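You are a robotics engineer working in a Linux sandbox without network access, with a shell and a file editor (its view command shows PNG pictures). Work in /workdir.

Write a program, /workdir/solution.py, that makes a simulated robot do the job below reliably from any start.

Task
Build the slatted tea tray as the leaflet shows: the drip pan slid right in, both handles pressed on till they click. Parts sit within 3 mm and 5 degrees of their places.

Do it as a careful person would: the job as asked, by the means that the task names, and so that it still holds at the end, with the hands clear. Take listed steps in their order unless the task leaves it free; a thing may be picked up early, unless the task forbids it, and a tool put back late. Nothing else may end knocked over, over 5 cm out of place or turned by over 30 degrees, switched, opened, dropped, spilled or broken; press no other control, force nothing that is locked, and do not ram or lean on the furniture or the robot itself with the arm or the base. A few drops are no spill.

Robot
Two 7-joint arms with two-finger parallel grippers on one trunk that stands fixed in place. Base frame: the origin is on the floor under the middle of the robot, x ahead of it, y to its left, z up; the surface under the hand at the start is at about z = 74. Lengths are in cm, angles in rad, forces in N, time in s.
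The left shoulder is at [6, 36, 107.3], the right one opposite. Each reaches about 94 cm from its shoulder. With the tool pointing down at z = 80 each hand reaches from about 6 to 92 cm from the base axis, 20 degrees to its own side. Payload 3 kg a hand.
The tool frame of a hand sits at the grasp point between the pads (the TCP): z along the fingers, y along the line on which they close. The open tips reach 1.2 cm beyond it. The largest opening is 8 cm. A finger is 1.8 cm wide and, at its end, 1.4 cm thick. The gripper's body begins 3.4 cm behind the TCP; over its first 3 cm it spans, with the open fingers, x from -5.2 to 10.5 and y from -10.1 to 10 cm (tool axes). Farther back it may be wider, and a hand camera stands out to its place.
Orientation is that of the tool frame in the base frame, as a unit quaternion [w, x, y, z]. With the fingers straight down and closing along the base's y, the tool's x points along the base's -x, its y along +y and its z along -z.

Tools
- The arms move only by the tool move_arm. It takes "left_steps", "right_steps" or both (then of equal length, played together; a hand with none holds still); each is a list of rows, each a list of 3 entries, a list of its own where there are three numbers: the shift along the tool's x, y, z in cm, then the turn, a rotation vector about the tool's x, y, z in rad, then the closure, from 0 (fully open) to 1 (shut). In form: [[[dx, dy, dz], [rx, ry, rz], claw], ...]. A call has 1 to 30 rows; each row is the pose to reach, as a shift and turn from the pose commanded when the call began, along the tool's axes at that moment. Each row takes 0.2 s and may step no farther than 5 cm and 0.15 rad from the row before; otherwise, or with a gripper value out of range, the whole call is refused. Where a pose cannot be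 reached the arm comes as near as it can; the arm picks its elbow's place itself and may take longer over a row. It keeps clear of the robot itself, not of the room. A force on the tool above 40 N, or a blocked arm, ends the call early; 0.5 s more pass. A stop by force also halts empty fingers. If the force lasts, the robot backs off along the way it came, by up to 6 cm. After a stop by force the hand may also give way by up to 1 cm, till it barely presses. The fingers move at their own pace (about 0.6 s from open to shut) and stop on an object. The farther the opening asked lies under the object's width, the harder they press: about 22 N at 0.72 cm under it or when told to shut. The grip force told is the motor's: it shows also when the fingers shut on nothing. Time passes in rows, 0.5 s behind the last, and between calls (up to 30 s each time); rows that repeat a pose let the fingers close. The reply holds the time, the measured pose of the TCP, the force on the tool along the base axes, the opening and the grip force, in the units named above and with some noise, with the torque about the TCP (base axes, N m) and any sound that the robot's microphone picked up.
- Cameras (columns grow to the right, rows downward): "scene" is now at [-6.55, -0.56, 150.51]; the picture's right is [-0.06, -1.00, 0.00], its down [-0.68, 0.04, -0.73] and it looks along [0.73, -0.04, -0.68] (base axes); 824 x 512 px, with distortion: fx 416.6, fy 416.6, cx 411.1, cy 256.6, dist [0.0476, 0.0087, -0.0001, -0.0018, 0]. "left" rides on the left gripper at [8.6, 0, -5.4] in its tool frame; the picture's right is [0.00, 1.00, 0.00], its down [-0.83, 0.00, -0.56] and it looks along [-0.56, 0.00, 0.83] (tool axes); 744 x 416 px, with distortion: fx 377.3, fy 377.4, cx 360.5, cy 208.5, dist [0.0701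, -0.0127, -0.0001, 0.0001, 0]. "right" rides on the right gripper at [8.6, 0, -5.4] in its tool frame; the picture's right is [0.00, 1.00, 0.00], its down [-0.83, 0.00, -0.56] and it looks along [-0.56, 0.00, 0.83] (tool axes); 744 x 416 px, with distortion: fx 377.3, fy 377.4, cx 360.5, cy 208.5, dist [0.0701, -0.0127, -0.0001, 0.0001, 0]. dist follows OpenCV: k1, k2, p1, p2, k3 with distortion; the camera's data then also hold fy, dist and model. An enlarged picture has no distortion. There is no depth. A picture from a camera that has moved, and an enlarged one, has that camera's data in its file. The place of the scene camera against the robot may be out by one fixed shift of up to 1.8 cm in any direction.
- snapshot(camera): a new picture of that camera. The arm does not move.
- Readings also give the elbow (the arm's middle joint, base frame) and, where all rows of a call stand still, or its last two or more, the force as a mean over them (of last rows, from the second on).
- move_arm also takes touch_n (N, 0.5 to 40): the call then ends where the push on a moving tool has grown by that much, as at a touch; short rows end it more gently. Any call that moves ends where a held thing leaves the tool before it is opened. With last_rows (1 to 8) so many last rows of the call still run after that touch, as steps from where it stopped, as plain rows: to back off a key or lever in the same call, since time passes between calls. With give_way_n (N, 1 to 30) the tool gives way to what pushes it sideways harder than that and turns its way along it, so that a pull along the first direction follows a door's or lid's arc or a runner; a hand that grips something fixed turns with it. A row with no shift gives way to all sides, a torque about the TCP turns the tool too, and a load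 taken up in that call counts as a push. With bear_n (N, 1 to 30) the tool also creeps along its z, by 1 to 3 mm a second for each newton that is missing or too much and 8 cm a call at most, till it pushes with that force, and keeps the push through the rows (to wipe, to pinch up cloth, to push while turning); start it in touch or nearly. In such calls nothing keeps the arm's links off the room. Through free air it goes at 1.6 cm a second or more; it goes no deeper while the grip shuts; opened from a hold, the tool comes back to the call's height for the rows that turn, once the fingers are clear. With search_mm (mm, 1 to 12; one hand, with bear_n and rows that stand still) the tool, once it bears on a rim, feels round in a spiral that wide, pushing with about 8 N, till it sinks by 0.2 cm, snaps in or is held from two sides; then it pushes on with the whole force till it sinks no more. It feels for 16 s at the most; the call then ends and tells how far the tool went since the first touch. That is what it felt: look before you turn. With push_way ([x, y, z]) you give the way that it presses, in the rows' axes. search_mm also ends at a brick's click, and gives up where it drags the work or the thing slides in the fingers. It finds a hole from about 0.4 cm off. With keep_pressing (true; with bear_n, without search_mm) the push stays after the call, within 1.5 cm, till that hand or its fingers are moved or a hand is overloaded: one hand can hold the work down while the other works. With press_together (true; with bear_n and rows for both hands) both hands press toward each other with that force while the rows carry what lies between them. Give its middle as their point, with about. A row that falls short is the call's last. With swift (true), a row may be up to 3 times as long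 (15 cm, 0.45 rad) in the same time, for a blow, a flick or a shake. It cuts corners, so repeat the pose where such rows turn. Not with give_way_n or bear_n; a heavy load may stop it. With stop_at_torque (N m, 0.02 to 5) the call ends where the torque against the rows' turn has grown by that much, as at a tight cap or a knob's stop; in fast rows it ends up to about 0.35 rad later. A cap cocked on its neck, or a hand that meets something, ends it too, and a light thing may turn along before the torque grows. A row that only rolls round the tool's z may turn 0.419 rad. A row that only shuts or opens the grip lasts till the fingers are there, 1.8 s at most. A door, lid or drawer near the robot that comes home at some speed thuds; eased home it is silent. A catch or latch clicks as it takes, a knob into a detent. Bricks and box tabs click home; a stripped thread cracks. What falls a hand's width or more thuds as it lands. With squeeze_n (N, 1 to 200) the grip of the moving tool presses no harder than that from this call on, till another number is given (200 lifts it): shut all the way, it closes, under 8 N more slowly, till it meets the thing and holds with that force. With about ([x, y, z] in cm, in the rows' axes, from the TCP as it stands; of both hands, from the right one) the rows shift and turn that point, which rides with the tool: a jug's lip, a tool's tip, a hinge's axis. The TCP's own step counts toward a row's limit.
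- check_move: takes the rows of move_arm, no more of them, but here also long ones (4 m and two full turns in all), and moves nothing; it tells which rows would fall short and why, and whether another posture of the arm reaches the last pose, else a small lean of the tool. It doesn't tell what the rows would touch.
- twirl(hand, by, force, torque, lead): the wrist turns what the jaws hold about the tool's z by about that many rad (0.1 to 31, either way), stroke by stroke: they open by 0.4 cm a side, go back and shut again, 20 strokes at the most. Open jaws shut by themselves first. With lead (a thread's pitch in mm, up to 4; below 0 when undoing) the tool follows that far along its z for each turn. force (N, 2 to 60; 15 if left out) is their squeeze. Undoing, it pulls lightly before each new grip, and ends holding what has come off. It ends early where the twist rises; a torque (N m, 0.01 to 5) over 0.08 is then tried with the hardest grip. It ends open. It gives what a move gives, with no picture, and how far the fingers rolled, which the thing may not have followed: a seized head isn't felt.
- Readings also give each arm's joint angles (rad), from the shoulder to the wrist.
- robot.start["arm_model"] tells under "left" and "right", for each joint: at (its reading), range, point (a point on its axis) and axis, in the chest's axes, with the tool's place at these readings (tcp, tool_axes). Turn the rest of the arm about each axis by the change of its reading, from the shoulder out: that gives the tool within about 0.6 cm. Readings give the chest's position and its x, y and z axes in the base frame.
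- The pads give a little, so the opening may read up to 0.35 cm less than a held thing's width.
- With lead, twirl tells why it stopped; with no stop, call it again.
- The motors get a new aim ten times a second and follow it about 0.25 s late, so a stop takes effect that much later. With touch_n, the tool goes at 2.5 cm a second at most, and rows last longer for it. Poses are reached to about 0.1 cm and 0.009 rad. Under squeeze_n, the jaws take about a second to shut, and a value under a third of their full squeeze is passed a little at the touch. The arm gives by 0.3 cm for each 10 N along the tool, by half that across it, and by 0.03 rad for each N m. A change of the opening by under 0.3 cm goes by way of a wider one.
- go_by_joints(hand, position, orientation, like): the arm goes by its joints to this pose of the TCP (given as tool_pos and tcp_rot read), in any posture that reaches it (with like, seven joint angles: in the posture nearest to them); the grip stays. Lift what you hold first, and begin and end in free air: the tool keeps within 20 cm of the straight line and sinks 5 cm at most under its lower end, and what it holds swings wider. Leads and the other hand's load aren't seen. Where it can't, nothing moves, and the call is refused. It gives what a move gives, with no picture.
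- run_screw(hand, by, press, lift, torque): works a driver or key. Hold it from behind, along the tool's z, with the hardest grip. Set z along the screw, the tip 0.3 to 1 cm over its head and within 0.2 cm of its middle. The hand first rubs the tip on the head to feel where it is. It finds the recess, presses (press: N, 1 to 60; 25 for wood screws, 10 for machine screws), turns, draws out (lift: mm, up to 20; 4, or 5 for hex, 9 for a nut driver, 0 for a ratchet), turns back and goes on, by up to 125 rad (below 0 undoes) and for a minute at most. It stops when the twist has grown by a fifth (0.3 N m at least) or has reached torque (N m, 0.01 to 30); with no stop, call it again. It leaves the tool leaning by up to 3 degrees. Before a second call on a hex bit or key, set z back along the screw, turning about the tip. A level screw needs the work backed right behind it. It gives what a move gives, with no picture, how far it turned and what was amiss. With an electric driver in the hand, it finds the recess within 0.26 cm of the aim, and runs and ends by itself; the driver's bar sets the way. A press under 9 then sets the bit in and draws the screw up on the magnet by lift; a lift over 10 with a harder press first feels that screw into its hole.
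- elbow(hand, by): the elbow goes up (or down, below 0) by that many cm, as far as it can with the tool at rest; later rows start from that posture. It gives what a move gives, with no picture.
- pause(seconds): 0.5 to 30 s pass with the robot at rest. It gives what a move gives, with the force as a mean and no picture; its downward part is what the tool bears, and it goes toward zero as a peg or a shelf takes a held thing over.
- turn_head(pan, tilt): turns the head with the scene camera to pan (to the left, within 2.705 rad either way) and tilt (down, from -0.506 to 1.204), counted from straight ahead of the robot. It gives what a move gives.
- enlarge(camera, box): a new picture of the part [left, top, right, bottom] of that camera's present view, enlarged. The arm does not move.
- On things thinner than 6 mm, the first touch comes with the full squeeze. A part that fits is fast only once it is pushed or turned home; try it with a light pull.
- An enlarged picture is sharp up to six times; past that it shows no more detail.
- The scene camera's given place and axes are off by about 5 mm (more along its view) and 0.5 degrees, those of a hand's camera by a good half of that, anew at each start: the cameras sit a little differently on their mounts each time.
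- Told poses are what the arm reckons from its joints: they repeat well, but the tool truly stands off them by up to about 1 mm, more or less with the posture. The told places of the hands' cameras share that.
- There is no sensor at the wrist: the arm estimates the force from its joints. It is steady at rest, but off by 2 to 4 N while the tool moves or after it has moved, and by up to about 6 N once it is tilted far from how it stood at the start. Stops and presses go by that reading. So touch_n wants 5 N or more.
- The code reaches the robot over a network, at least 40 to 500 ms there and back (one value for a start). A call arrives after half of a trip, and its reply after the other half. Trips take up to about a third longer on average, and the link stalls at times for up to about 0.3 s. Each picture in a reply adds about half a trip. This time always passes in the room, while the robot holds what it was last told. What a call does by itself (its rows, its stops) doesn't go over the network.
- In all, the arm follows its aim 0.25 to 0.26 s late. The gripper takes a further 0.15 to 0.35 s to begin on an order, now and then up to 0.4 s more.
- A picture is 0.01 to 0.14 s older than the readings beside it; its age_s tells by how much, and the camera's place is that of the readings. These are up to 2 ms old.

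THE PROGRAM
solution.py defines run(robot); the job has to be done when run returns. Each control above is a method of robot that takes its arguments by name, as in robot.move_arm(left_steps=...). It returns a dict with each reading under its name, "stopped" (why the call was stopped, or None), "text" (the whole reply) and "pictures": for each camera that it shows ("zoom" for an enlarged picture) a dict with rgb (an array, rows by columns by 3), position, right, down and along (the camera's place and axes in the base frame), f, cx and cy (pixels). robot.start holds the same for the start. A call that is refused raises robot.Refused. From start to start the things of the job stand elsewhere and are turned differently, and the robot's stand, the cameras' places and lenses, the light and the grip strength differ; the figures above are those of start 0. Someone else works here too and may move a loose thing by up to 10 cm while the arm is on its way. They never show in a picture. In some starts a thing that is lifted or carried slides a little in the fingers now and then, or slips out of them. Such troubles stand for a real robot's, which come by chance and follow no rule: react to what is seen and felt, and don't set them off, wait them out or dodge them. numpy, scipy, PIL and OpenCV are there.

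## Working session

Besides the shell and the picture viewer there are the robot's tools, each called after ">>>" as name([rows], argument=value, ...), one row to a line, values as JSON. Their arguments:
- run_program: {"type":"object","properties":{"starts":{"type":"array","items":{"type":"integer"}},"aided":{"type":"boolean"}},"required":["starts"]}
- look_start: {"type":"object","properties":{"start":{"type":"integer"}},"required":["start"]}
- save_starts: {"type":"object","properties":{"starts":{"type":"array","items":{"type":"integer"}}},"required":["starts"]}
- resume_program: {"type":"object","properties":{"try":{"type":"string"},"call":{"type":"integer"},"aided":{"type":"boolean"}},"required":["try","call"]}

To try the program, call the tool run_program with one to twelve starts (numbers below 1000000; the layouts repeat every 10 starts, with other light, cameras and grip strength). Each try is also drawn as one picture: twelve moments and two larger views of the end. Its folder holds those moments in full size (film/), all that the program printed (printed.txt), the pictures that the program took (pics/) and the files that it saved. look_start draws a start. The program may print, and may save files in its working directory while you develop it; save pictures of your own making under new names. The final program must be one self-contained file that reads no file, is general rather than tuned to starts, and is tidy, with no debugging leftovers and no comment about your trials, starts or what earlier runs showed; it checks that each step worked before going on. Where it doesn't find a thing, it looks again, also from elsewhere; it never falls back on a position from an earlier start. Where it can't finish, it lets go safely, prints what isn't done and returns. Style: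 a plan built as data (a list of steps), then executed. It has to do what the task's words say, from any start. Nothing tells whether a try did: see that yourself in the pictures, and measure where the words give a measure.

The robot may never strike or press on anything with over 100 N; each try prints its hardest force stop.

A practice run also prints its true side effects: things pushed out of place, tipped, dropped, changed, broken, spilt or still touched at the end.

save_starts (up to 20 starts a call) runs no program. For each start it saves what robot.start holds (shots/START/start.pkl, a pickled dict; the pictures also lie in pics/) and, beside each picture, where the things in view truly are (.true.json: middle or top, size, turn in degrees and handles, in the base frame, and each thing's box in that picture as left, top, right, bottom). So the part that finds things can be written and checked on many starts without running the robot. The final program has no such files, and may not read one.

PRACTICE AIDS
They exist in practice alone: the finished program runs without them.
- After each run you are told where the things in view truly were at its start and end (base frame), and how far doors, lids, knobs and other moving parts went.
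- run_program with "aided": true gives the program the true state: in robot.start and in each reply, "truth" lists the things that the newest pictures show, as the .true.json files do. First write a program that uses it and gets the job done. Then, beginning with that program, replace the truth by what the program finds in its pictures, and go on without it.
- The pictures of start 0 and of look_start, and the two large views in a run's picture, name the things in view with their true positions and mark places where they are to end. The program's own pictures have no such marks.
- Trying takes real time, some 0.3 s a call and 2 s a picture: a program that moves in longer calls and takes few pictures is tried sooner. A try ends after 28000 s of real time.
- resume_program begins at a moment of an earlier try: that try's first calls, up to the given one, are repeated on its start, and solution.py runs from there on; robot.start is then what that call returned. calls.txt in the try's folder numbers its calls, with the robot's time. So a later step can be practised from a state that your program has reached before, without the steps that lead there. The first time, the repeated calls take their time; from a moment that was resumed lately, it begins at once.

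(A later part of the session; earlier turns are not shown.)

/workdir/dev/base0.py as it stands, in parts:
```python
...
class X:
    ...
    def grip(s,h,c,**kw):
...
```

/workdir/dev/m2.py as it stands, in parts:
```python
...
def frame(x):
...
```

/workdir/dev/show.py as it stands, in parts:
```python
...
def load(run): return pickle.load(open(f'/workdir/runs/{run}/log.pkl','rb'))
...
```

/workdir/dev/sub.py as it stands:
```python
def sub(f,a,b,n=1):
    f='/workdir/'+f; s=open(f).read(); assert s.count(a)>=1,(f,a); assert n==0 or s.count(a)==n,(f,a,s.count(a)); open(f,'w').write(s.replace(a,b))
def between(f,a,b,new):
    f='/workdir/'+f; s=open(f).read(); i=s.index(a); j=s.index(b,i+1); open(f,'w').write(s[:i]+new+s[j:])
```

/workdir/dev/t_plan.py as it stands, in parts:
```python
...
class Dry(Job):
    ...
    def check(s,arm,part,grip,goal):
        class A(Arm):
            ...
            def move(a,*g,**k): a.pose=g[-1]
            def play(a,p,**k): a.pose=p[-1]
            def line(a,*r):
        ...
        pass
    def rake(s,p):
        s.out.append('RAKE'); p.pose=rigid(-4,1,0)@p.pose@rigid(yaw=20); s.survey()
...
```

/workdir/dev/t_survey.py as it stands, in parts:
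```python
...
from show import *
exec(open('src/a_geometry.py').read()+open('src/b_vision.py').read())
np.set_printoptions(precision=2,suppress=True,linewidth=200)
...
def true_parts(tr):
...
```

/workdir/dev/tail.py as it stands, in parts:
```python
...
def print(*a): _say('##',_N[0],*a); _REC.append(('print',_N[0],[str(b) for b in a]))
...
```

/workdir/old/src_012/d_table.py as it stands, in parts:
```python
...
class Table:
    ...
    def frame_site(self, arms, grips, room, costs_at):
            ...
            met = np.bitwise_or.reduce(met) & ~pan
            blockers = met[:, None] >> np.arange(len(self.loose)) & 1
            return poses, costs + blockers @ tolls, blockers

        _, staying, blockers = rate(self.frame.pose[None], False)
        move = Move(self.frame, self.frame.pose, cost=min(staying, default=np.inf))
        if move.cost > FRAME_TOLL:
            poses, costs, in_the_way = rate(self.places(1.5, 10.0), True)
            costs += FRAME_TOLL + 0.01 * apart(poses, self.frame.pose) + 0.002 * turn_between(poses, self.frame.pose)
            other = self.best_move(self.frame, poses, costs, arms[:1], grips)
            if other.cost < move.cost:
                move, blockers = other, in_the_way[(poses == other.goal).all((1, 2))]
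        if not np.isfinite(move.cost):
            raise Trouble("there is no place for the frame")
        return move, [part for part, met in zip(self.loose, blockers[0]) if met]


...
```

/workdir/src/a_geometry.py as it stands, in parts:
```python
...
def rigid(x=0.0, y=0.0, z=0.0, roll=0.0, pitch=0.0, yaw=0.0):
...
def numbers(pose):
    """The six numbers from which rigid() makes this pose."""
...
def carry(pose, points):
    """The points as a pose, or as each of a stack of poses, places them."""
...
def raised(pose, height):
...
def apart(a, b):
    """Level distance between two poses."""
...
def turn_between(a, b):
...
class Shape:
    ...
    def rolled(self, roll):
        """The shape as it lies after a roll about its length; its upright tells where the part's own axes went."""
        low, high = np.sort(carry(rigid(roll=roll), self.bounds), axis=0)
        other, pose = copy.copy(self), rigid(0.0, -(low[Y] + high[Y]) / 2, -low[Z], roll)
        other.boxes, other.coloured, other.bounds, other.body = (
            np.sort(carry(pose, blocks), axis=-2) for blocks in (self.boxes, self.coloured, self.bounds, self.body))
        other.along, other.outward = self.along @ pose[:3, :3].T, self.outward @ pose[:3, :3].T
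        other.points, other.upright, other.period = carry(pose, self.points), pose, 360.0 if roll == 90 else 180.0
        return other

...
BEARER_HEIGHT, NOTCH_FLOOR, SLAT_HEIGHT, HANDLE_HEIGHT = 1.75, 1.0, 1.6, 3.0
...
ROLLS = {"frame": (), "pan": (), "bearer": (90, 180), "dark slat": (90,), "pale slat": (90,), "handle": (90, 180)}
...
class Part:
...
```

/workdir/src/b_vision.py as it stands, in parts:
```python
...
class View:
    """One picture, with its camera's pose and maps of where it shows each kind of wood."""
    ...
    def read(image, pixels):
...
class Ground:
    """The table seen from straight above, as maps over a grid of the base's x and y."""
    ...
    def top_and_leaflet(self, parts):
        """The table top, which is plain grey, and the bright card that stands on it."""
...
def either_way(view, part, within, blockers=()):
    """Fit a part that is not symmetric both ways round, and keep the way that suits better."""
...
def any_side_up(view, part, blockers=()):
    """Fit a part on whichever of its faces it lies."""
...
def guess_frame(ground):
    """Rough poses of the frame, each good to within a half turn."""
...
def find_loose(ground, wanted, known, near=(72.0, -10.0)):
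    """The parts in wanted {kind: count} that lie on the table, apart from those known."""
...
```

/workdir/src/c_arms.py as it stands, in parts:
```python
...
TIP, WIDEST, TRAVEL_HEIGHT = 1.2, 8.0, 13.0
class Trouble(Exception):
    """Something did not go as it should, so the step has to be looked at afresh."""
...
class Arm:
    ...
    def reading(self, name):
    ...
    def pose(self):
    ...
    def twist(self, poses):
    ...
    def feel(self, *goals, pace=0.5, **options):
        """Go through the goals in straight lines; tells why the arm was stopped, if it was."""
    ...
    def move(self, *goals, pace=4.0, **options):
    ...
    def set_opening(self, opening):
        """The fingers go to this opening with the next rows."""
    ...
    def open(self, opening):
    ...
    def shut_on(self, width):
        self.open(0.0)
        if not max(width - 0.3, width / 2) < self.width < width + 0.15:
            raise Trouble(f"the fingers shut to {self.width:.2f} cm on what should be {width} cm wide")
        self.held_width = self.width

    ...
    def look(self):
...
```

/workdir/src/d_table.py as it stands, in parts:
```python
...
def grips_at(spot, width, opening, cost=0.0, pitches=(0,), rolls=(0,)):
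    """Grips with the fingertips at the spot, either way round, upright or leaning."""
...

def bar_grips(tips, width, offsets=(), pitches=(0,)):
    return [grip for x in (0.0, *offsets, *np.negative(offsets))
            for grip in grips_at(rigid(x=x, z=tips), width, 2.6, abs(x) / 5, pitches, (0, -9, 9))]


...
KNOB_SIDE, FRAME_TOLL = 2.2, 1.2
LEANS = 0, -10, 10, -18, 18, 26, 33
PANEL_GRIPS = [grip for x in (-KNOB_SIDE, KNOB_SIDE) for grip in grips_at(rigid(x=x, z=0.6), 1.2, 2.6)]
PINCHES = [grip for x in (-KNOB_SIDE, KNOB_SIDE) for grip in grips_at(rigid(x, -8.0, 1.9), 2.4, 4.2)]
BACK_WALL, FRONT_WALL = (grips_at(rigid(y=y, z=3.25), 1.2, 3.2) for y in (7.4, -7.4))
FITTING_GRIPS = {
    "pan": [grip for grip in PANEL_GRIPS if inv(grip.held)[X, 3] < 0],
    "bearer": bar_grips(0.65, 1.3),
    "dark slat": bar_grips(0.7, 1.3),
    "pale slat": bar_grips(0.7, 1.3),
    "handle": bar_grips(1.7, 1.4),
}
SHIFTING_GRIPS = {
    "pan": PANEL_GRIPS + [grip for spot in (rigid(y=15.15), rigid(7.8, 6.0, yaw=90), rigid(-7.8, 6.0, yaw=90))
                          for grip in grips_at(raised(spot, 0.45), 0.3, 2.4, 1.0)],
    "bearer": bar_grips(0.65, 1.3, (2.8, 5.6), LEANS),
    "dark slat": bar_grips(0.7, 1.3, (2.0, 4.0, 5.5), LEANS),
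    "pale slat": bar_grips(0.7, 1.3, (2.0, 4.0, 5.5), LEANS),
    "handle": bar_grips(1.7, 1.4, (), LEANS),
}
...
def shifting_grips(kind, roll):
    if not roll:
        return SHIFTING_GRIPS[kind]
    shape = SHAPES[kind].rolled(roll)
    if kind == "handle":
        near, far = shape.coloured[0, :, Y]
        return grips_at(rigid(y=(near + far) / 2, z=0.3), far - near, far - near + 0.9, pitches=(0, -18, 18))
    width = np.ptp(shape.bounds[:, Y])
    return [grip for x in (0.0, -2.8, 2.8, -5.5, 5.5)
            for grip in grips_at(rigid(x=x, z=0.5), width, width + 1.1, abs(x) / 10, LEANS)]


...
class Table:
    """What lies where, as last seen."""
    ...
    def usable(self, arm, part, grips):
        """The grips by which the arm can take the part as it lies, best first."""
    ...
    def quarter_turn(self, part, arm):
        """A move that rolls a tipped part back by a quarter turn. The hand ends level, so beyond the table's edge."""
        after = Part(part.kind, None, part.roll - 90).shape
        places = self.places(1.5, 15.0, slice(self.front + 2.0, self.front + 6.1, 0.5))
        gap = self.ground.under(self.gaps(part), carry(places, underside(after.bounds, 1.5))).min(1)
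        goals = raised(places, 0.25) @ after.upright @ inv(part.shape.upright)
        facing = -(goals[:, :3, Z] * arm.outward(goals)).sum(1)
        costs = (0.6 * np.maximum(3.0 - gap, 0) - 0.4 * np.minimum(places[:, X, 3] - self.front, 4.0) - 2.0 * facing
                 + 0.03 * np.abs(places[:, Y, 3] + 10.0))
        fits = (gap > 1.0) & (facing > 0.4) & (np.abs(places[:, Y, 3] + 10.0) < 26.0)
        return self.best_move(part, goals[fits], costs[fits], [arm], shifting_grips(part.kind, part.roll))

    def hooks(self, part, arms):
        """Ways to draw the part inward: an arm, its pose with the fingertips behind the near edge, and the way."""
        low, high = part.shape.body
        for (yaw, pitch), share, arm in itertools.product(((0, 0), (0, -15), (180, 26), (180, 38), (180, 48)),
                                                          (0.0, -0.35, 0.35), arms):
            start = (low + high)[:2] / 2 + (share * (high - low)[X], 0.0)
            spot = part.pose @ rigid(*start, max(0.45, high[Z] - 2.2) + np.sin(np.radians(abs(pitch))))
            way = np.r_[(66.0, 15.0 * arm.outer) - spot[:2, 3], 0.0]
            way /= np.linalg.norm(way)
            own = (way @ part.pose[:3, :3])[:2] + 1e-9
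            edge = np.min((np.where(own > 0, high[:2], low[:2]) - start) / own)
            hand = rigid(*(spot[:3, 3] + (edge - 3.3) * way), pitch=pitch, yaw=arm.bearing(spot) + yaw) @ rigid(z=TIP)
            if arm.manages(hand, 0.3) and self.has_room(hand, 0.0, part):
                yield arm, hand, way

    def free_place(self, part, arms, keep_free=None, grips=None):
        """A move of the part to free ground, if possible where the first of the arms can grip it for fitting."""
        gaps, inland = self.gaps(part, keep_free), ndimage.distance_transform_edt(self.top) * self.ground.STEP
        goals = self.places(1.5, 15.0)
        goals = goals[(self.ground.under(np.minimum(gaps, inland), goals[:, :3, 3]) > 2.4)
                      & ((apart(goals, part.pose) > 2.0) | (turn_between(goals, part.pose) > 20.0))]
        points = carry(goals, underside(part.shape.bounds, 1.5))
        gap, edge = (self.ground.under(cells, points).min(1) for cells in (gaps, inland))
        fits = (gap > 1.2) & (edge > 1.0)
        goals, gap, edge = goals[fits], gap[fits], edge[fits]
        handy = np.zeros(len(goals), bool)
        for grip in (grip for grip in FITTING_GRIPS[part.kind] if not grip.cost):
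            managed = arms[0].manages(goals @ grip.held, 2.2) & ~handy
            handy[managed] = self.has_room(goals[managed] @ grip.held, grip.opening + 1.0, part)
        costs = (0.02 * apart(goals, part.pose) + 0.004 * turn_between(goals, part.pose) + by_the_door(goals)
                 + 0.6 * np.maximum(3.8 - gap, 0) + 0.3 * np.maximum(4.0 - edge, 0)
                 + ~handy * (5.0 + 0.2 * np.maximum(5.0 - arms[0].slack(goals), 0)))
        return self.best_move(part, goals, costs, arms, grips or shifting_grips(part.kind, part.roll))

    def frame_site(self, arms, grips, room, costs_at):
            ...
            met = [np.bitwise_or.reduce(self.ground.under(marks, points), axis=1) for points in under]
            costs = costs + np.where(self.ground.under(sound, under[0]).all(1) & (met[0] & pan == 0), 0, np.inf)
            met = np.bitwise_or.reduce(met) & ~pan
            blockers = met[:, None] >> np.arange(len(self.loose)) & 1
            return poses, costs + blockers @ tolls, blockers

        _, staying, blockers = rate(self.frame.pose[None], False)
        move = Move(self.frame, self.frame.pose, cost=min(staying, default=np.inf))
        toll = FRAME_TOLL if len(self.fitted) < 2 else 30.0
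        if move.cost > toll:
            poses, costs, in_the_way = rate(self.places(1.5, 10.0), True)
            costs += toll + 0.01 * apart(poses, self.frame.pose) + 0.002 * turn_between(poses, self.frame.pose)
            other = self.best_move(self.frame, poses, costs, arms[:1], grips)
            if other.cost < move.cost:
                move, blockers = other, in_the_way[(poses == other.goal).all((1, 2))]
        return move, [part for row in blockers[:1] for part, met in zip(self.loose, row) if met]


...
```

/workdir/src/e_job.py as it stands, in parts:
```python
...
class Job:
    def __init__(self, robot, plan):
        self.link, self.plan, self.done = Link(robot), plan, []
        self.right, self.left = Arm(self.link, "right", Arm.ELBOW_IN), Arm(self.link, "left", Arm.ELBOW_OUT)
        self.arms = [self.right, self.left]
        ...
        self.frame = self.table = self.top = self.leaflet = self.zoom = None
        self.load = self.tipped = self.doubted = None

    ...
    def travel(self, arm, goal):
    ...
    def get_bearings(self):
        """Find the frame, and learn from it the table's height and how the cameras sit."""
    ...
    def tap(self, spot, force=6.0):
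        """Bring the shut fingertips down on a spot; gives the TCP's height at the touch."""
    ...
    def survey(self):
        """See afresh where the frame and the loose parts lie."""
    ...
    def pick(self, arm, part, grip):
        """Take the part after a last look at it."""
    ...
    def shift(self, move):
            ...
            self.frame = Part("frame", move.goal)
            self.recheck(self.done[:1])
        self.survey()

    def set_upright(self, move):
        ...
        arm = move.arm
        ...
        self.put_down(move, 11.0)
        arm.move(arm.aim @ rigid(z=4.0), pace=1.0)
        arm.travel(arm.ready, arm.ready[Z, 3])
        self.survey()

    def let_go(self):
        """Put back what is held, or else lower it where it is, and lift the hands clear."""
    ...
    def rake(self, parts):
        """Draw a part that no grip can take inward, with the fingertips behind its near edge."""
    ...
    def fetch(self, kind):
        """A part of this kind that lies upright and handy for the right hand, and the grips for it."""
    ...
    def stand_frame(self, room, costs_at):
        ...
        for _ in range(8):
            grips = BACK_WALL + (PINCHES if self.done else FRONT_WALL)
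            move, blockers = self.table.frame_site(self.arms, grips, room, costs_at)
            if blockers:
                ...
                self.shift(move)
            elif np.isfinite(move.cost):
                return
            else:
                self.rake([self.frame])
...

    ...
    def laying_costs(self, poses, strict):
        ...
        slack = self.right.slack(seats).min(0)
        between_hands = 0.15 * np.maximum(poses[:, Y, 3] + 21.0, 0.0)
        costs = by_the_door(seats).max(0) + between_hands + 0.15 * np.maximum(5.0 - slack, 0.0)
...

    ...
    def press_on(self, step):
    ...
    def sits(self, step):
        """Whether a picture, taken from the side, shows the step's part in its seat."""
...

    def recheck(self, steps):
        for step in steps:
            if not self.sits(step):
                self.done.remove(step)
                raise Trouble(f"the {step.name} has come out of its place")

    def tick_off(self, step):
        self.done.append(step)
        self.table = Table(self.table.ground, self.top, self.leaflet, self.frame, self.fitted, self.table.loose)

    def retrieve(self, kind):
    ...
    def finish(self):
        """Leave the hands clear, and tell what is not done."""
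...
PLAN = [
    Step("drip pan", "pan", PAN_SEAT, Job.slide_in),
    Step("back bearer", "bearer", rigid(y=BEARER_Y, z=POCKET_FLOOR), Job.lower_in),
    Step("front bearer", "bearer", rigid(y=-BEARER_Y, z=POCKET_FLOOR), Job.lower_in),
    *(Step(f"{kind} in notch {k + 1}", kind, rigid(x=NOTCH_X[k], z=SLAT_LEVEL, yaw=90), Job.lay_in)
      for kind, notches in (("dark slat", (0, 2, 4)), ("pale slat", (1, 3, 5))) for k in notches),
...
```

```bash
cd /workdir && grep -h "move 1 " runs/012_*/log.txt | grep -o " w [0-9.]*" | sort | uniq -c | sort -k3 -n | tr '\n' ';'; python3 - <<'E'
import sys; sys.path.insert(0,'/workdir/dev')
from sub import sub, between
A,B,C,D,J='src/a_geometry.py','src/b_vision.py','src/c_arms.py','src/d_table.py','src/e_job.py'
sub(A,'''        other.points, other.upright, other.period = carry(pose, self.points), pose, 360.0 if roll == 90 else 180.0
''','''        other.points, other.upright = carry(pose, self.points), pose
        other.period = 360.0 if roll == 90 and len(self.boxes) > 1 else 180.0
''')
sub(J,'''            self.recheck(self.done[:1])
''','')
sub(J,'''            elif np.isfinite(move.cost):
                return
''','''            elif np.isfinite(move.cost):
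                return self.recheck()
''')
sub(J,'''    def recheck(self, steps):
        for step in steps:
            if not self.sits(step):
                self.done.remove(step)
                raise Trouble(f"the {step.name} has come out of its place")
''','''    def recheck(self):
        """If the frame has been moved since the last step, see that all is still in place in it."""
        if self.done and (apart(self.frame.pose, self.checked) > 2.0 or turn_between(self.frame.pose, self.checked) > 6.0):
            for step in self.done:
                if not self.sits(step):
                    self.done.remove(step)
                    raise Trouble(f"the {step.name} has come out of its place")
            self.checked = self.frame.pose
''')
sub(J,'''        self.done.append(step)
''','''        self.done.append(step)
        self.checked = self.frame.pose
''')
sub(J,'self.load = self.tipped = self.doubted = None','self.load = self.tipped = self.doubted = self.checked = None')
sub(C,'< self.width < width + 0.15:','< self.width < width + 0.08:')
E
cat > dev/x_exp.py <<'E'

def _near(job,kind,pose):
    ps=[p for p in job.table.loose if p.kind==kind]
    return min(ps,key=lambda p:apart(p.pose,pose)) if ps else None
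def _right(job,kind,pose):
    for _ in range(4):
        p=_near(job,kind,pose); print('moving: found',p.roll,numbers(p.pose))
        try:
            if not p.roll:
                g=job.table.usable(job.right,p,shifting_grips(kind,0))[0]
                job.right.set_opening(2.6); job.travel(job.right,raised(p.pose@g.taking,7.5))
                s,l=any_side_up(job.right.look(),p)
                if not s.roll: return
                job.tipped=s; job.survey(); continue
            m=job.table.quarter_turn(p,job.right)
            if not m.grip: print('no turn'); job.rake([p]); continue
            print('moving: turn',numbers(m.goal),numbers(m.grip.held),numbers(m.goal@m.grip.held)); job.set_upright(m); pose=m.goal
        except Trouble as t:
            print(t); job.let_go(); job.survey()
def _run(robot):
    job=Job(robot,PLAN); job.get_bearings(); job.survey(); arm=job.right
    if len([p for p in job.table.loose if p.kind=='pan' and p.pose[1,3]<-41]):
        for kind in ('pale slat','bearer'):
            m=min((job.table.quarter_turn(p,arm) for p in job.table.loose if p.kind==kind),key=lambda m:m.cost)
            print('moving: tip',m.cost,numbers(m.goal),numbers(m.grip.held),numbers(m.goal@m.grip.held))
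            try: job.set_upright(m)
            except Trouble as t: print(t); job.let_go(); job.survey()
            _right(job,kind,m.goal)
        p,gs=job.fetch('handle'); job.pick(arm,p,gs[0]); arm.move(raised(arm.aim,2.5),raised(arm.aim,2.5)@rigid(roll=25)); arm.open(6.); job.survey()
        _right(job,'handle',p.pose)
    else:
        st=PLAN[-1]; job.press_on(st); print('clicks',job.link.clicks)
        arm.shut_on(1.4); top=arm.aim
        for k in range(8):
            r=arm.feel(raised(arm.aim,0.12),pace=.12); print('moving: pull',r,job.link.clicks,arm.reading('force'))
            if job.link.clicks<1: break
        arm.feel(top,pace=.1,touch_n=5.); arm.open(2.6); arm.move(raised(arm.aim,4.)); print(job.sits(st))
        spot=job.frame.pose@st.seat@rigid(z=HANDLE_HEIGHT+TIP)
        spot=min((spot,spot@rigid(yaw=180)),key=lambda s:abs(arm.twist(s)))
        for f in (22.,22.): print('tap',job.tap(spot,f)-spot[2,3],job.link.clicks)
        job.tick_off(st); job.survey()
        for ps in ([p for p in job.table.loose if p.kind=='pan'],sorted([p for p in job.table.loose if p.kind=='dark slat'],key=lambda p:-p.pose[0,3]),[job.frame]):
            try: job.rake(ps)
            except Trouble as t: print(t); job.let_go(); job.survey()
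    job.finish()
E
cat > dev/t_turn.py <<'E'
import sys,time; sys.path.insert(0,'dev')
from t_survey import true_parts,load,sheet
import glob,pickle
for f in sorted(glob.glob('src/*.py')): exec(open(f).read())
np.set_printoptions(precision=1,suppress=True,linewidth=200)
class R: Refused=KeyError
for k in map(int,sys.argv[1:] or range(10)):
    L={t:p for t,p,_ in load(f'004_start{k}')};tr=true_parts(L['truth']);r=R();r.start=pickle.load(open(f'shots/{k}/start.pkl','rb'))
    j=Job(r,PLAN);v=View(L['table']);g=Ground(v,74.)
    f=max([either_way(v,Part('frame',p),2.) for p in guess_frame(g)],key=lambda f:f[1].score)[0];v.pose=rigid(*(tr[0].pose-f.pose)[:3,3])@v.told
    t0=time.time();print(len(find_loose(g,collections.Counter(s.kind for s in PLAN),[tr[0]])),round(time.time()-t0,1))
    top,leaf=g.top_and_leaflet(tr);T=Table(g,top,leaf,tr[0],[],tr[1:]);print(k,T.front,g.y[top].min())
    for p in tr:
        h=next(T.hooks(p,j.arms),None); s=(h[0].side,numbers(h[1]),h[2]) if h else None
        if ROLLS[p.kind]:
            p.roll=90;t0=time.time();m=T.quarter_turn(p,j.right);p.roll=0
            print(' ',p.kind,numbers(p.pose)[[0,1,5]],*((round(m.cost,1),numbers(m.goal),numbers(m.grip.held)[[0,4,5]],numbers(m.goal@m.grip.held)) if m.grip else ['none']),round(time.time()-t0,1),'hook',s and s[1][[0,1,4]])
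        else: print(' ',p.kind,s)
E
python3 dev/t_turn.py 0 7
```

```text
      6  w 0.0;      2  w 0.26;      1  w 0.28;      1  w 0.81;      1  w 1.17;      7  w 1.18;      4  w 1.19;     20  w 1.2;      6  w 1.21;     10  w 1.22;      6  w 1.23;      3  w 1.24;      4  w 1.3;     11  w 1.31;      6  w 1.6;     12  w 1.61;      1  w 2.2;      1  w 2.22;      4  w 2.23;      2  w 2.35;      5  w 2.36;      3  w 2.37;      2  w 2.38;      1  w 2.56;      9  w 2.58;      1  w 2.59;     10  w 2.6;      4  w 2.61;      3  w 2.62;      4  w 2.63;      3  w 2.64;      1  w 3.18;      3  w 3.19;      3  w 3.2;      1  w 3.4;      3  w 3.42;      2  w 3.44;      6  w 4.16;      3  w 4.17;      1  w 8.0;11 3.2
0 53.75 -65.25
  frame ('right', array([ 76.8, -11.2,  78.2,   0. ,   0. ,  19.3]), array([-0.9, -0.3,  0. ]))
  pan ('right', array([ 77.1, -37.5,  75.7,   0. ,   0. ,  -5.4]), array([-0.4,  0.9,  0. ]))
  bearer [ 61.2 -31.4 -93. ] -2.2 [ 56.2  -9.5  75.1 -90.    0.  135. ] [  5.5   0.  180. ] [ 51.1  -6.9  75.1  90.    0.  -45. ] 0.1 hook [ 61.1 -31.9   0. ]
  bearer [ 77.8 -28.1 168. ] none 0.0 hook [ 85.6 -30.7 -15. ]
  dark slat [82.3  5.6  5. ] none 0.0 hook None
  pale slat [ 67.1   8.2 180. ] -2.2 [ 56.2  -9.5  75.  -90.    0.  135. ] [  5.5   0.  180. ] [ 51.1  -6.9  75.   90.    0.  -45. ] 0.1 hook [67.2 10.8  0. ]
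  dark slat [  82.8   14.5 -173. ] none 0.0 hook [81.8 14.5  0. ]
  pale slat [ 69.9  21.9 -98. ] none 0.0 hook [70.7 23.2  0. ]
  dark slat [ 82.7  19.4 169. ] none 0.0 hook [80.1 21.2  0. ]
  pale slat [ 61.2  24.6 127. ] none 0.0 hook [61.3 24.3  0. ]
  handle [ 58.1  -1.9 107. ] none 0.0 hook [57.9 -1.5  0. ]
  handle [66.4 -7.7 42. ] none 0.0 hook [66.5 -5.4  0. ]
11 3.7
7 54.25 -66.0
  frame ('right', array([ 77. , -17.8,  78.2,   0. ,   0. ,  12.7]), array([-1. ,  0.2,  0. ]))
  pan ('right', array([ 78.2, -41.1,  75.7,   0. ,   0. , -11.4]), array([-0.4,  0.9,  0. ]))
  bearer [ 60.  -40.2 108. ] -1.8 [ 56.7 -17.   75.1 -90.    0.  135. ] [  5.5   0.  180. ] [ 51.6 -14.4  75.1  90.    0.  -45. ] 0.1 hook [ 59.5 -42.2   0. ]
  bearer [ 66.9 -28.7 -97. ] -1.8 [ 56.7 -17.   75.1 -90.    0.  135. ] [  5.5   0.  180. ] [ 51.6 -14.4  75.1  90.    0.  -45. ] 0.0 hook [ 66.9 -28.5   0. ]
  dark slat [85.5 -3.4 -6. ] none 0.0 hook None
  pale slat [ 63.   -0.3 -12. ] -0.9 [ 56.7 -25.5  75.  -90.   -0.   45. ] [-5.5  0.   0. ] [ 51.6 -28.1  75.  -90.   -0.   45. ] 0.1 hook [62.5  2.2  0. ]
  dark slat [85.8  2.8 -8. ] none 0.0 hook [ 82.4   2.4 -15. ]
  pale slat [68.6  5.6  1. ] -0.9 [ 56.7 -25.5  75.  -90.   -0.   45. ] [-5.5  0.   0. ] [ 51.6 -28.1  75.  -90.   -0.   45. ] 0.1 hook [69.3  3.1  0. ]
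  dark slat [80.3 13.  70. ] none 0.0 hook [ 82.6  12.7 -15. ]
  pale slat [  70.9   14.8 -113. ] -1.8 [ 56.7 -17.   75.  -90.    0.  135. ] [  5.5   0.  180. ] [ 51.6 -14.4  75.   90.    0.  -45. ] 0.0 hook [73.5 14.7  0. ]
  handle [ 61.2 -11.6  -5. ] none 0.0 hook [ 59.6 -10.5   0. ]
  handle [68.7 -8.1 69. ] none 0.0 hook [68.5 -8.6  0. ]
```

```bash
cd /workdir && python3 - <<'E'
import sys; sys.path.insert(0,'/workdir/dev')
from sub import sub, between
A,B,C,D,J='src/a_geometry.py','src/b_vision.py','src/c_arms.py','src/d_table.py','src/e_job.py'
sub(D,'raised(places, 0.25) @ after.upright','raised(places, 0.25) @ rigid(roll=12.0) @ after.upright')
sub(D,'far - near + 0.9,','far - near + 0.7,')
sub(D,'''itertools.product(((0, 0), (0, -15), (180, 26), (180, 38), (180, 48)),
                                                          (0.0, -0.35, 0.35), arms):''','''itertools.product(HOOKS, (0.0, -0.35, 0.35), arms):''')
sub(D,'''LEANS = 0, -10, 10, -18, 18, 26, 33
''','''LEANS = 0, -10, 10, -18, 18, 26, 33
HOOKS = (0, 0), (0, -15), (90, 0), (-90, 0), (180, 26), (180, 38), (180, 48)     # a hand's yaw from outward, and pitch
''')
sub(D,'''def bar_grips(tips, width, offsets=(), pitches=(0,)):
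    return [grip for x in (0.0, *offsets, *np.negative(offsets))
            for grip in grips_at(rigid(x=x, z=tips), width, 2.6, abs(x) / 5, pitches, (0, -9, 9))]
''','''def bar_grips(tips, width, offsets=(), pitches=(0,), cost=0.0):
    return [grip for x in (0.0, *offsets, *np.negative(offsets))
            for grip in grips_at(rigid(x=x, z=tips), width, 2.6, cost + abs(x) / 5, pitches, (0, -9, 9))]
''')
sub(D,'''    "bearer": bar_grips(0.65, 1.3, (2.8, 5.6), LEANS),
    "dark slat": bar_grips(0.7, 1.3, (2.0, 4.0, 5.5), LEANS),
    "pale slat": bar_grips(0.7, 1.3, (2.0, 4.0, 5.5), LEANS),
''','''    "bearer": bar_grips(0.65, 1.3, (2.8, 5.6), LEANS) + bar_grips(1.0, 1.3, (2.8, 5.6), cost=1.5),
    "dark slat": SLAT_GRIPS,
    "pale slat": SLAT_GRIPS,
''')
sub(D,'''SHIFTING_GRIPS = {''','''SLAT_GRIPS = bar_grips(0.7, 1.3, (2.0, 4.0, 5.5), LEANS) + bar_grips(0.95, 1.3, (2.0, 4.0, 5.5), cost=1.5)
SHIFTING_GRIPS = {''')
sub(J,'''        arm.move(arm.aim @ rigid(z=4.0), pace=1.0)
        arm.travel(arm.ready''','''        arm.move(rigid(*(4.0 * arm.aim[:2, Z])) @ arm.aim, pace=0.6)
        arm.travel(arm.ready''')
E
python3 dev/t_turn.py 0 7 | grep -v 'slat.*\] 0.1 hook'; sed -i 's/a.pose=p\[-1\]/a.pose=p[-1]/; s/def rake(s,p):/def recheck(s): pass\n    def rake(s,p):\n        p=p[0]; s.out.append(str(next(s.table.hooks(p,s.arms),None) is not None))/' dev/t_plan.py; python3 dev/t_plan.py | cut -c1-420
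```

```text
11 2.6
0 53.75 -65.25
  frame ('right', array([ 76.8, -11.2,  78.2,   0. ,   0. ,  19.3]), array([-0.9, -0.3,  0. ]))
  pan ('right', array([ 77.1, -37.5,  75.7,   0. ,   0. ,  -5.4]), array([-0.4,  0.9,  0. ]))
  bearer [ 61.2 -31.4 -93. ] -2.3 [ 56.8  -9.4  75.  -78.    0.  135. ] [  5.5   0.  180. ] [ 51.8  -6.7  75.3  78.    0.  -45. ] 0.1 hook [ 61.1 -31.9   0. ]
  bearer [ 77.8 -28.1 168. ] none 0.0 hook [ 85.6 -30.7 -15. ]
  dark slat [82.3  5.6  5. ] none 0.0 hook None
  dark slat [  82.8   14.5 -173. ] none 0.0 hook [81.8 14.5  0. ]
  pale slat [ 69.9  21.9 -98. ] none 0.0 hook [70.7 23.2  0. ]
  dark slat [ 82.7  19.4 169. ] none 0.0 hook [80.1 21.2  0. ]
  pale slat [ 61.2  24.6 127. ] none 0.0 hook [61.3 24.3  0. ]
  handle [ 58.1  -1.9 107. ] -2.5 [ 56.7 -10.   75.6 -78.    0.   90. ] [0. 0. 0.] [ 55.5 -10.   76.8 -78.    0.   90. ] 0.0 hook [57.9 -1.5  0. ]
  handle [66.4 -7.7 42. ] none 0.0 hook [66.5 -5.4  0. ]
11 2.5
7 54.25 -66.0
  frame ('right', array([ 77. , -17.8,  78.2,   0. ,   0. ,  12.7]), array([-1. ,  0.2,  0. ]))
  pan ('right', array([ 78.2, -41.1,  75.7,   0. ,   0. , -11.4]), array([-0.4,  0.9,  0. ]))
  bearer [ 60.  -40.2 108. ] -1.8 [ 56.8 -16.9  75.  -78.    0.  135. ] [  5.5   0.  180. ] [ 51.8 -14.2  75.3  78.    0.  -45. ] 0.1 hook [ 59.5 -42.2   0. ]
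  bearer [ 66.9 -28.7 -97. ] -2.0 [ 57.3 -16.9  75.  -78.    0.  135. ] [  5.5   0.  180. ] [ 52.3 -14.2  75.3  78.    0.  -45. ] 0.0 hook [ 66.9 -28.5   0. ]
  dark slat [85.5 -3.4 -6. ] none 0.0 hook None
  dark slat [85.8  2.8 -8. ] none 0.0 hook [ 82.4   2.4 -15. ]
  pale slat [68.6  5.6  1. ] -1.1 [ 57.3 -25.6  74.9 -78.    0.   45. ] [-5.5  0.   0. ] [ 52.3 -28.3  75.3 -78.    0.   45. ] 0.0 hook [69.3  3.1  0. ]
  dark slat [80.3 13.  70. ] none 0.0 hook [ 82.6  12.7 -15. ]
  pale slat [  70.9   14.8 -113. ] -2.0 [ 57.3 -16.9  74.9 -78.    0.  135. ] [  5.5   0.  180. ] [ 52.3 -14.2  75.3  78.    0.  -45. ] 0.0 hook [73.5 14.7  0. ]
  handle [ 61.2 -11.6  -5. ] -2.7 [ 57.2  -9.7  75.6 -78.    0.  105. ] [  0.   0. 180.] [ 56.  -10.1  76.8  78.    0.  -75. ] 0.0 hook [ 59.6 -10.5   0. ]
  handle [68.7 -8.1 69. ] none 0.0 hook [68.5 -8.6  0. ]
0 14 leaf 95.75 R:pan[87,-43,93]>[82,-37,165]g[8,6,0,0]c1.4 R:handle[66,-8,42]>[68,-36,75]c0.7 R:handle[58,-2,107]>[60,17,120]c0.7 P R:frame[82,-10,-89]>[72,-12,160]c3.3 Br B L:darks[83,14,-173]>[60,-30,120]g[1,0,0,26]c3.2 D L:darks[83,19,169]>[60,-30,120]g[1,0,0,26]c3.2 D L:darks[82,6,5]>[58,-26,-90]g[-4,0,0,0]c3.6 D Pr Pr L:pales[70,22,-98]>[67,11,-105]c0.3 P H H
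1 10 leaf 95.25 R:frame[80,-7,-102]>[80,-7,0]c1.4 P R:frame[80,-7,0]>[76,-26,100]c1.6 Br Br L:darks[83,13,-11]>[76,-2,-15]g[-2,0,0,0]c0.8 D L:darks[84,8,-6]>[76,-2,0]g[0,0,0,18]c1.2 D L:darks[93,20,-16]>[76,-2,-15]g[-3,0,0,26]c2.3 D P L:pales[69,20,-3]>[66,12,0]c0.2 P L:pales[77,26,156]>[66,12,150]c0.4 P H H
2 8 leaf 95.5 R:pan[81,-31,-171]>[79,-32,180]g[0,15,0,0]c1.1 R:frame[81,-9,-111]>[80,-8,0]c1.4 P R:frame[80,-8,0]>[79,-28,-80]c1.9 Br Br L:darks[84,14,0]>[74,-2,60]g[-2,0,0,0]c1.0 D L:darks[85,10,4]>[76,-2,45]g[0,0,0,18]c1.4 D True RAKE True RAKE L:darks[84,25,-72]>[74,-6,-75]g[-2,0,0,0]c1.1 D P P L:pales[66,30,-75]>[61,18,-75]c0.2 P H H
3 10 leaf 96.25 R:frame[81,-14,-81]>[82,-12,0]c1.4 P R:bearer[69,-24,91]>[60,-38,105]g[0,0,0,-10]c1.4 R:frame[82,-12,0]>[78,-22,-60]c1.7 Br B L:darks[80,20,-63]>[73,-1,-45]c1.1 D L:darks[82,9,157]>[73,-1,150]g[2,0,0,0]c1.2 D L:darks[84,1,-5]>[73,0,15]g[-4,0,0,-10]c1.6 D P P P H R:handle[65,-6,-3]>[62,-7,0]g[0,0,0,-18]c1.0 H
4 10 leaf 96.0 R:frame[80,-10,78]>[80,-18,0]c2.1 P R:frame[80,-18,0]>[79,-36,70]c2.8 Br Br L:darks[82,12,11]>[74,-1,15]g[-2,0,0,0]c0.7 D L:darks[83,6,-4]>[76,-2,0]g[0,0,0,-10]c0.7 D L:darks[90,24,161]>[76,-2,165]g[4,0,0,-10]c1.9 D P L:pales[68,20,4]>[66,12,0]c0.2 P L:pales[71,25,-15]>[66,12,-15]c0.3 P H H
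5 10 leaf 97.25 R:pan[84,-38,-162]>[80,-38,180]c0.2 R:bearer[77,-30,3]>[56,16,90]g[0,0,9,0]c3.0 R:frame[80,-16,-177]>[78,-14,-10]c1.8 P R:frame[78,-14,-10]>[76,-22,80]c1.5 Br B L:darks[81,14,-25]>[66,-4,-15]c1.7 D L:darks[93,22,-21]>[56,12,-90]g[-4,0,0,-18]c3.7 D True RAKE L:darks[81,0,48]>[56,12,90]g[-4,0,9,0]c3.1 D P P L:pales[76,26,-9]>[66,12,-15]c0.4 P H H
6 11 leaf 95.25 R:frame[80,-12,-89]>[80,-12,0]c1.4 P R:frame[80,-12,0]>[78,-32,70]c2.2 Br Br L:darks[81,11,29]>[74,-1,60]c0.4 D L:darks[81,30,-68]>[73,-4,-75]c0.7 D L:darks[87,20,177]>[76,-2,150]g[4,0,0,0]c1.4 D P P L:pales[70,21,-141]>[64,16,-135]c0.2 P H H
7 12 leaf 96.0 R:bearer[67,-29,-97]>[61,-26,-75]g[0,0,9,0]c1.3 R:frame[82,-19,-93]>[80,-19,-10]c2.3 P R:frame[80,-19,-10]>[76,-26,100]c1.5 Br Br L:darks[80,13,70]>[61,14,60]c1.0 D R:darks[86,-3,-6]>[76,-6,-75]g[-6,0,0,-10]c2.6 D L:darks[86,3,-8]>[76,-6,-75]g[-2,0,0,-18]c2.4 D P L:pales[71,15,-113]>[66,12,-165]c0.3 P P Hr H
8 12 leaf 95.5 R:handle[66,-15,150]>[60,-12,135]c0.8 R:frame[80,-14,-92]>[79,-13,-10]c1.4 P R:frame[79,-13,-10]>[76,-24,90]c1.5 Br Br L:darks[77,18,133]>[72,-1,135]c1.6 D R:darks[82,0,3]>[61,-38,75]g[0,0,0,-18]c2.1 D L:darks[87,8,-22]>[74,-1,-30]g[-2,0,0,18]c2.6 D P P L:pales[70,20,92]>[64,16,90]c0.2 P H H
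9 8 leaf 95.5 R:frame[80,-11,99]>[80,-18,0]c2.2 P R:frame[80,-18,0]>[79,-28,80]c1.8 Br B Dr L:darks[80,23,-107]>[74,-2,-105]c0.5 D L:darks[82,11,1]>[76,-2,-45]g[-2,0,0,0]c0.9 D P Pr L:pales[68,21,-4]>[66,12,0]c0.2 P H H
```

```bash
cd /workdir && python3 - <<'E'
import sys; sys.path.insert(0,'/workdir/dev')
from sub import sub, between
A,B,C,D,J='src/a_geometry.py','src/b_vision.py','src/c_arms.py','src/d_table.py','src/e_job.py'
sub(D,'width + 1.1, abs(x) / 10, LEANS)','width + 1.1, 0.5 * (abs(x) < 5), LEANS)')
sub(D,'''        for grip in (grip for grip in FITTING_GRIPS[part.kind] if not grip.cost):
''','''        wanted = shifting_grips(part.kind, part.roll) if part.roll else FITTING_GRIPS[part.kind]
        for grip in (grip for grip in wanted if not grip.cost):
''')
sub(D,'''        toll = FRAME_TOLL if len(self.fitted) < 2 else 30.0
        if move.cost > toll:
''','''        if grips and move.cost > FRAME_TOLL:
''')
sub(D,'costs += toll + 0.01','costs += FRAME_TOLL + 0.01')
sub(J,'''            grips = BACK_WALL + (PINCHES if self.done else FRONT_WALL)
''','''            grips = {0: BACK_WALL + FRONT_WALL, 1: BACK_WALL + PINCHES}.get(len(self.done), [])
''')
sub(J,'between_hands = 0.15 *','between_hands = 0.3 *')
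E
python3 dev/t_plan.py 0 3 5 7 8| head -5 | cut -c1-420; dev/build.sh dev/x_exp.py
```

```text
0 12 leaf 95.75 R:pan[87,-43,93]>[82,-37,165]g[8,6,0,0]c1.4 R:handle[66,-8,42]>[68,-36,75]c0.7 R:handle[58,-2,107]>[60,17,120]c0.7 P R:bearer[78,-28,168]>[82,-38,-135]g[0,0,9,0]c1.2 R:frame[82,-10,-89]>[76,-19,130]c2.4 B Br L:darks[83,19,169]>[66,0,165]c0.5 D L:darks[83,14,-173]>[66,0,165]g[2,0,0,0]c0.9 D L:darks[82,6,5]>[66,2,0]g[-4,0,0,0]c1.2 D P Pr L:pales[70,22,-98]>[67,11,-105]c0.3 P H H
3 12 leaf 96.25 R:frame[81,-14,-81]>[82,-12,0]c1.4 P R:bearer[69,-24,91]>[60,-38,105]g[0,0,0,-10]c1.4 R:frame[82,-12,0]>[78,-22,-60]c1.7 Br B L:darks[80,20,-63]>[73,-1,-45]c1.1 D L:darks[82,9,157]>[73,-1,150]g[2,0,0,0]c1.2 D L:darks[84,1,-5]>[73,0,15]g[-4,0,0,-10]c1.6 D P P P H R:handle[65,-6,-3]>[62,-7,0]g[0,0,0,-18]c1.0 H
5 12 leaf 97.25 R:pan[84,-38,-162]>[80,-38,180]c0.2 R:bearer[77,-30,3]>[56,16,90]g[0,0,9,0]c3.0 R:frame[80,-16,-177]>[78,-14,-10]c1.8 P R:frame[78,-14,-10]>[76,-22,80]c1.5 Br B L:darks[81,14,-25]>[66,-4,-15]c1.7 D L:darks[93,22,-21]>[56,12,-90]g[-4,0,0,-18]c3.7 D True RAKE L:darks[81,0,48]>[56,12,90]g[-4,0,9,0]c3.1 D P P L:pales[76,26,-9]>[66,12,-15]c0.4 P H H
7 11 leaf 96.0 R:bearer[67,-29,-97]>[61,-26,-75]g[0,0,9,0]c1.3 R:frame[82,-19,-93]>[80,-19,-10]c2.3 P R:frame[80,-19,-10]>[76,-26,100]c1.5 Br Br L:darks[80,13,70]>[61,14,60]c1.0 D R:darks[86,-3,-6]>[76,-6,-75]g[-6,0,0,-10]c2.6 D L:darks[86,3,-8]>[76,-6,-75]g[-2,0,0,-18]c2.4 D P L:pales[71,15,-113]>[66,12,-165]c0.3 P P Hr H
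8 12 leaf 95.5 R:handle[66,-15,150]>[60,-12,135]c0.8 R:frame[80,-14,-92]>[79,-13,-10]c1.4 P R:frame[79,-13,-10]>[76,-24,90]c1.5 Br Br L:darks[77,18,133]>[72,-1,135]c1.6 D R:darks[82,0,3]>[61,-38,75]g[0,0,0,-18]c2.1 D L:darks[87,8,-22]>[74,-1,-30]g[-2,0,0,18]c2.6 D P P L:pales[70,20,92]>[64,16,90]c0.2 P H H
1639 solution.py
```

>>> run_program(starts=[30,31])

```text
start 30: the program ran to its end; ended at 28 s after 19 calls; force stops 0; side effects: none; picture: runs/013_start30/film.png
truly, at the start (base frame, cm): tea tray frame middle [81.6, -9.5, 77.1], turned -89.0 degrees; drip pan middle [80.8, -42.9, 75.3], turned 93.0 degrees; notched bearer middle [61.2, -31.4, 74.9], turned -93.0 degrees; notched bearer middle [77.8, -28.1, 74.9], turned 168.0 degrees; dark slat middle [82.3, 5.6, 74.8], turned -85.0 degrees; pale slat middle [67.1, 8.2, 74.8], turned 90.0 degrees; dark slat middle [82.8, 14.5, 74.8], turned 97.0 degrees; pale slat middle [69.9, 21.9, 74.8], turned 172.0 degrees; dark slat middle [82.7, 19.4, 74.8], turned 79.0 degrees; pale slat middle [61.2, 24.6, 74.8], turned 37.0 degrees; tray handle middle [58.1, -1.9, 75.5], turned 17.0 degrees; tray handle middle [66.4, -7.7, 75.5], turned -48.0 degrees; needle case middle [58.0, 45.5, 72.9], turned -85.0 degrees; wax tin middle [66.0, 46.5, 73.0], turned -90.0 degrees; reel middle [75.0, 47.0, 73.2], turned -90.0 degrees; kit box inner wall middle [66.0, 56.9, 72.1], turned to -0.0 degrees (shut 90.0, open 0.0)
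truly, at the end (base frame, cm): tea tray frame middle [81.6, -9.5, 77.1], turned -89.0 degrees; drip pan middle [80.8, -42.9, 75.3], turned 93.0 degrees; notched bearer middle [61.2, -31.4, 74.9], turned -93.0 degrees; notched bearer middle [77.8, -28.1, 74.9], turned 168.0 degrees; dark slat middle [82.3, 5.6, 74.8], turned -85.0 degrees; pale slat middle [67.1, 8.2, 74.8], turned 90.0 degrees; dark slat middle [82.8, 14.5, 74.8], turned 97.0 degrees; pale slat middle [69.9, 21.9, 74.8], turned 172.0 degrees; dark slat middle [82.7, 19.4, 74.8], turned 79.0 degrees; pale slat middle [61.2, 24.6, 74.8], turned 37.0 degrees; tray handle middle [58.1, -1.9, 75.5], turned 17.0 degrees; tray handle middle [66.4, -7.7, 75.5], turned -48.0 degrees; tray leaflet middle [103.1, -11.7, 87.3], turned -90.0 degrees
truly, parts that move: kit box inner wall turns from 90 (shut) to 0 (open) degrees: -0 at the start, -0 to -0 on the way, -0 at the end
EXC Trouble("the hand camera's views of the frame do not agree") at call 19

start 31: the program ran to its end; ended at 148 s after 75 calls; force stops 0; side effects: tt handle0 is still touched; picture: runs/013_start31/film.png
truly, at the start (base frame, cm): tea tray frame middle [80.4, -7.0, 77.1], turned -102.0 degrees; drip pan middle [81.4, -36.2, 75.3], turned -100.0 degrees; notched bearer middle [58.9, -23.8, 74.9], turned 88.0 degrees; notched bearer middle [64.2, -35.6, 74.9], turned 100.0 degrees; dark slat middle [84.1, 7.9, 74.8], turned -96.0 degrees; pale slat middle [64.8, 8.9, 74.8], turned -87.0 degrees; dark slat middle [83.3, 12.7, 74.8], turned -101.0 degrees; pale slat middle [69.0, 20.1, 74.8], turned -93.0 degrees; dark slat middle [92.9, 20.5, 74.8], turned -106.0 degrees; pale slat middle [77.0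, 26.2, 74.8], turned 66.0 degrees; tray handle middle [61.3, 2.3, 75.5], turned -70.0 degrees; tray handle middle [63.0, -7.6, 75.5], turned -23.0 degrees; needle case middle [58.0, 45.5, 72.9], turned -85.0 degrees; wax tin middle [66.0, 46.5, 73.0], turned -90.0 degrees
truly, at the end (base frame, cm): tea tray frame middle [74.6, -13.2, 77.1], turned -70.0 degrees; drip pan middle [81.4, -36.2, 75.3], turned -100.0 degrees; notched bearer middle [58.9, -23.8, 74.9], turned 88.0 degrees; notched bearer middle [64.2, -35.6, 74.9], turned 100.0 degrees; dark slat middle [84.1, 7.9, 74.8], turned -96.0 degrees; pale slat middle [64.8, 8.9, 74.8], turned -87.0 degrees; dark slat middle [83.3, 12.7, 74.8], turned -101.0 degrees; pale slat middle [69.0, 20.1, 74.8], turned -93.0 degrees; dark slat middle [92.9, 20.5, 74.8], turned -106.0 degrees; pale slat middle [77.0, 26.2, 74.8], turned 66.0 degrees; tray handle middle [78.1, -22.4, 80.8], turned -70.0 degrees; tray handle middle [62.7, 13.9, 75.5], turned -90.0 degrees; tray leaflet middle [104.1, -10.3, 87.3], turned -90.0 degrees
truly, parts that move: kit box inner wall turns from 90 (shut) to 0 (open) degrees: -0 at the start, -0 to -0 on the way, -0 at the end
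EXC Trouble('the fingertips met nothing') at call 75
58 clicks 1
73 True
```

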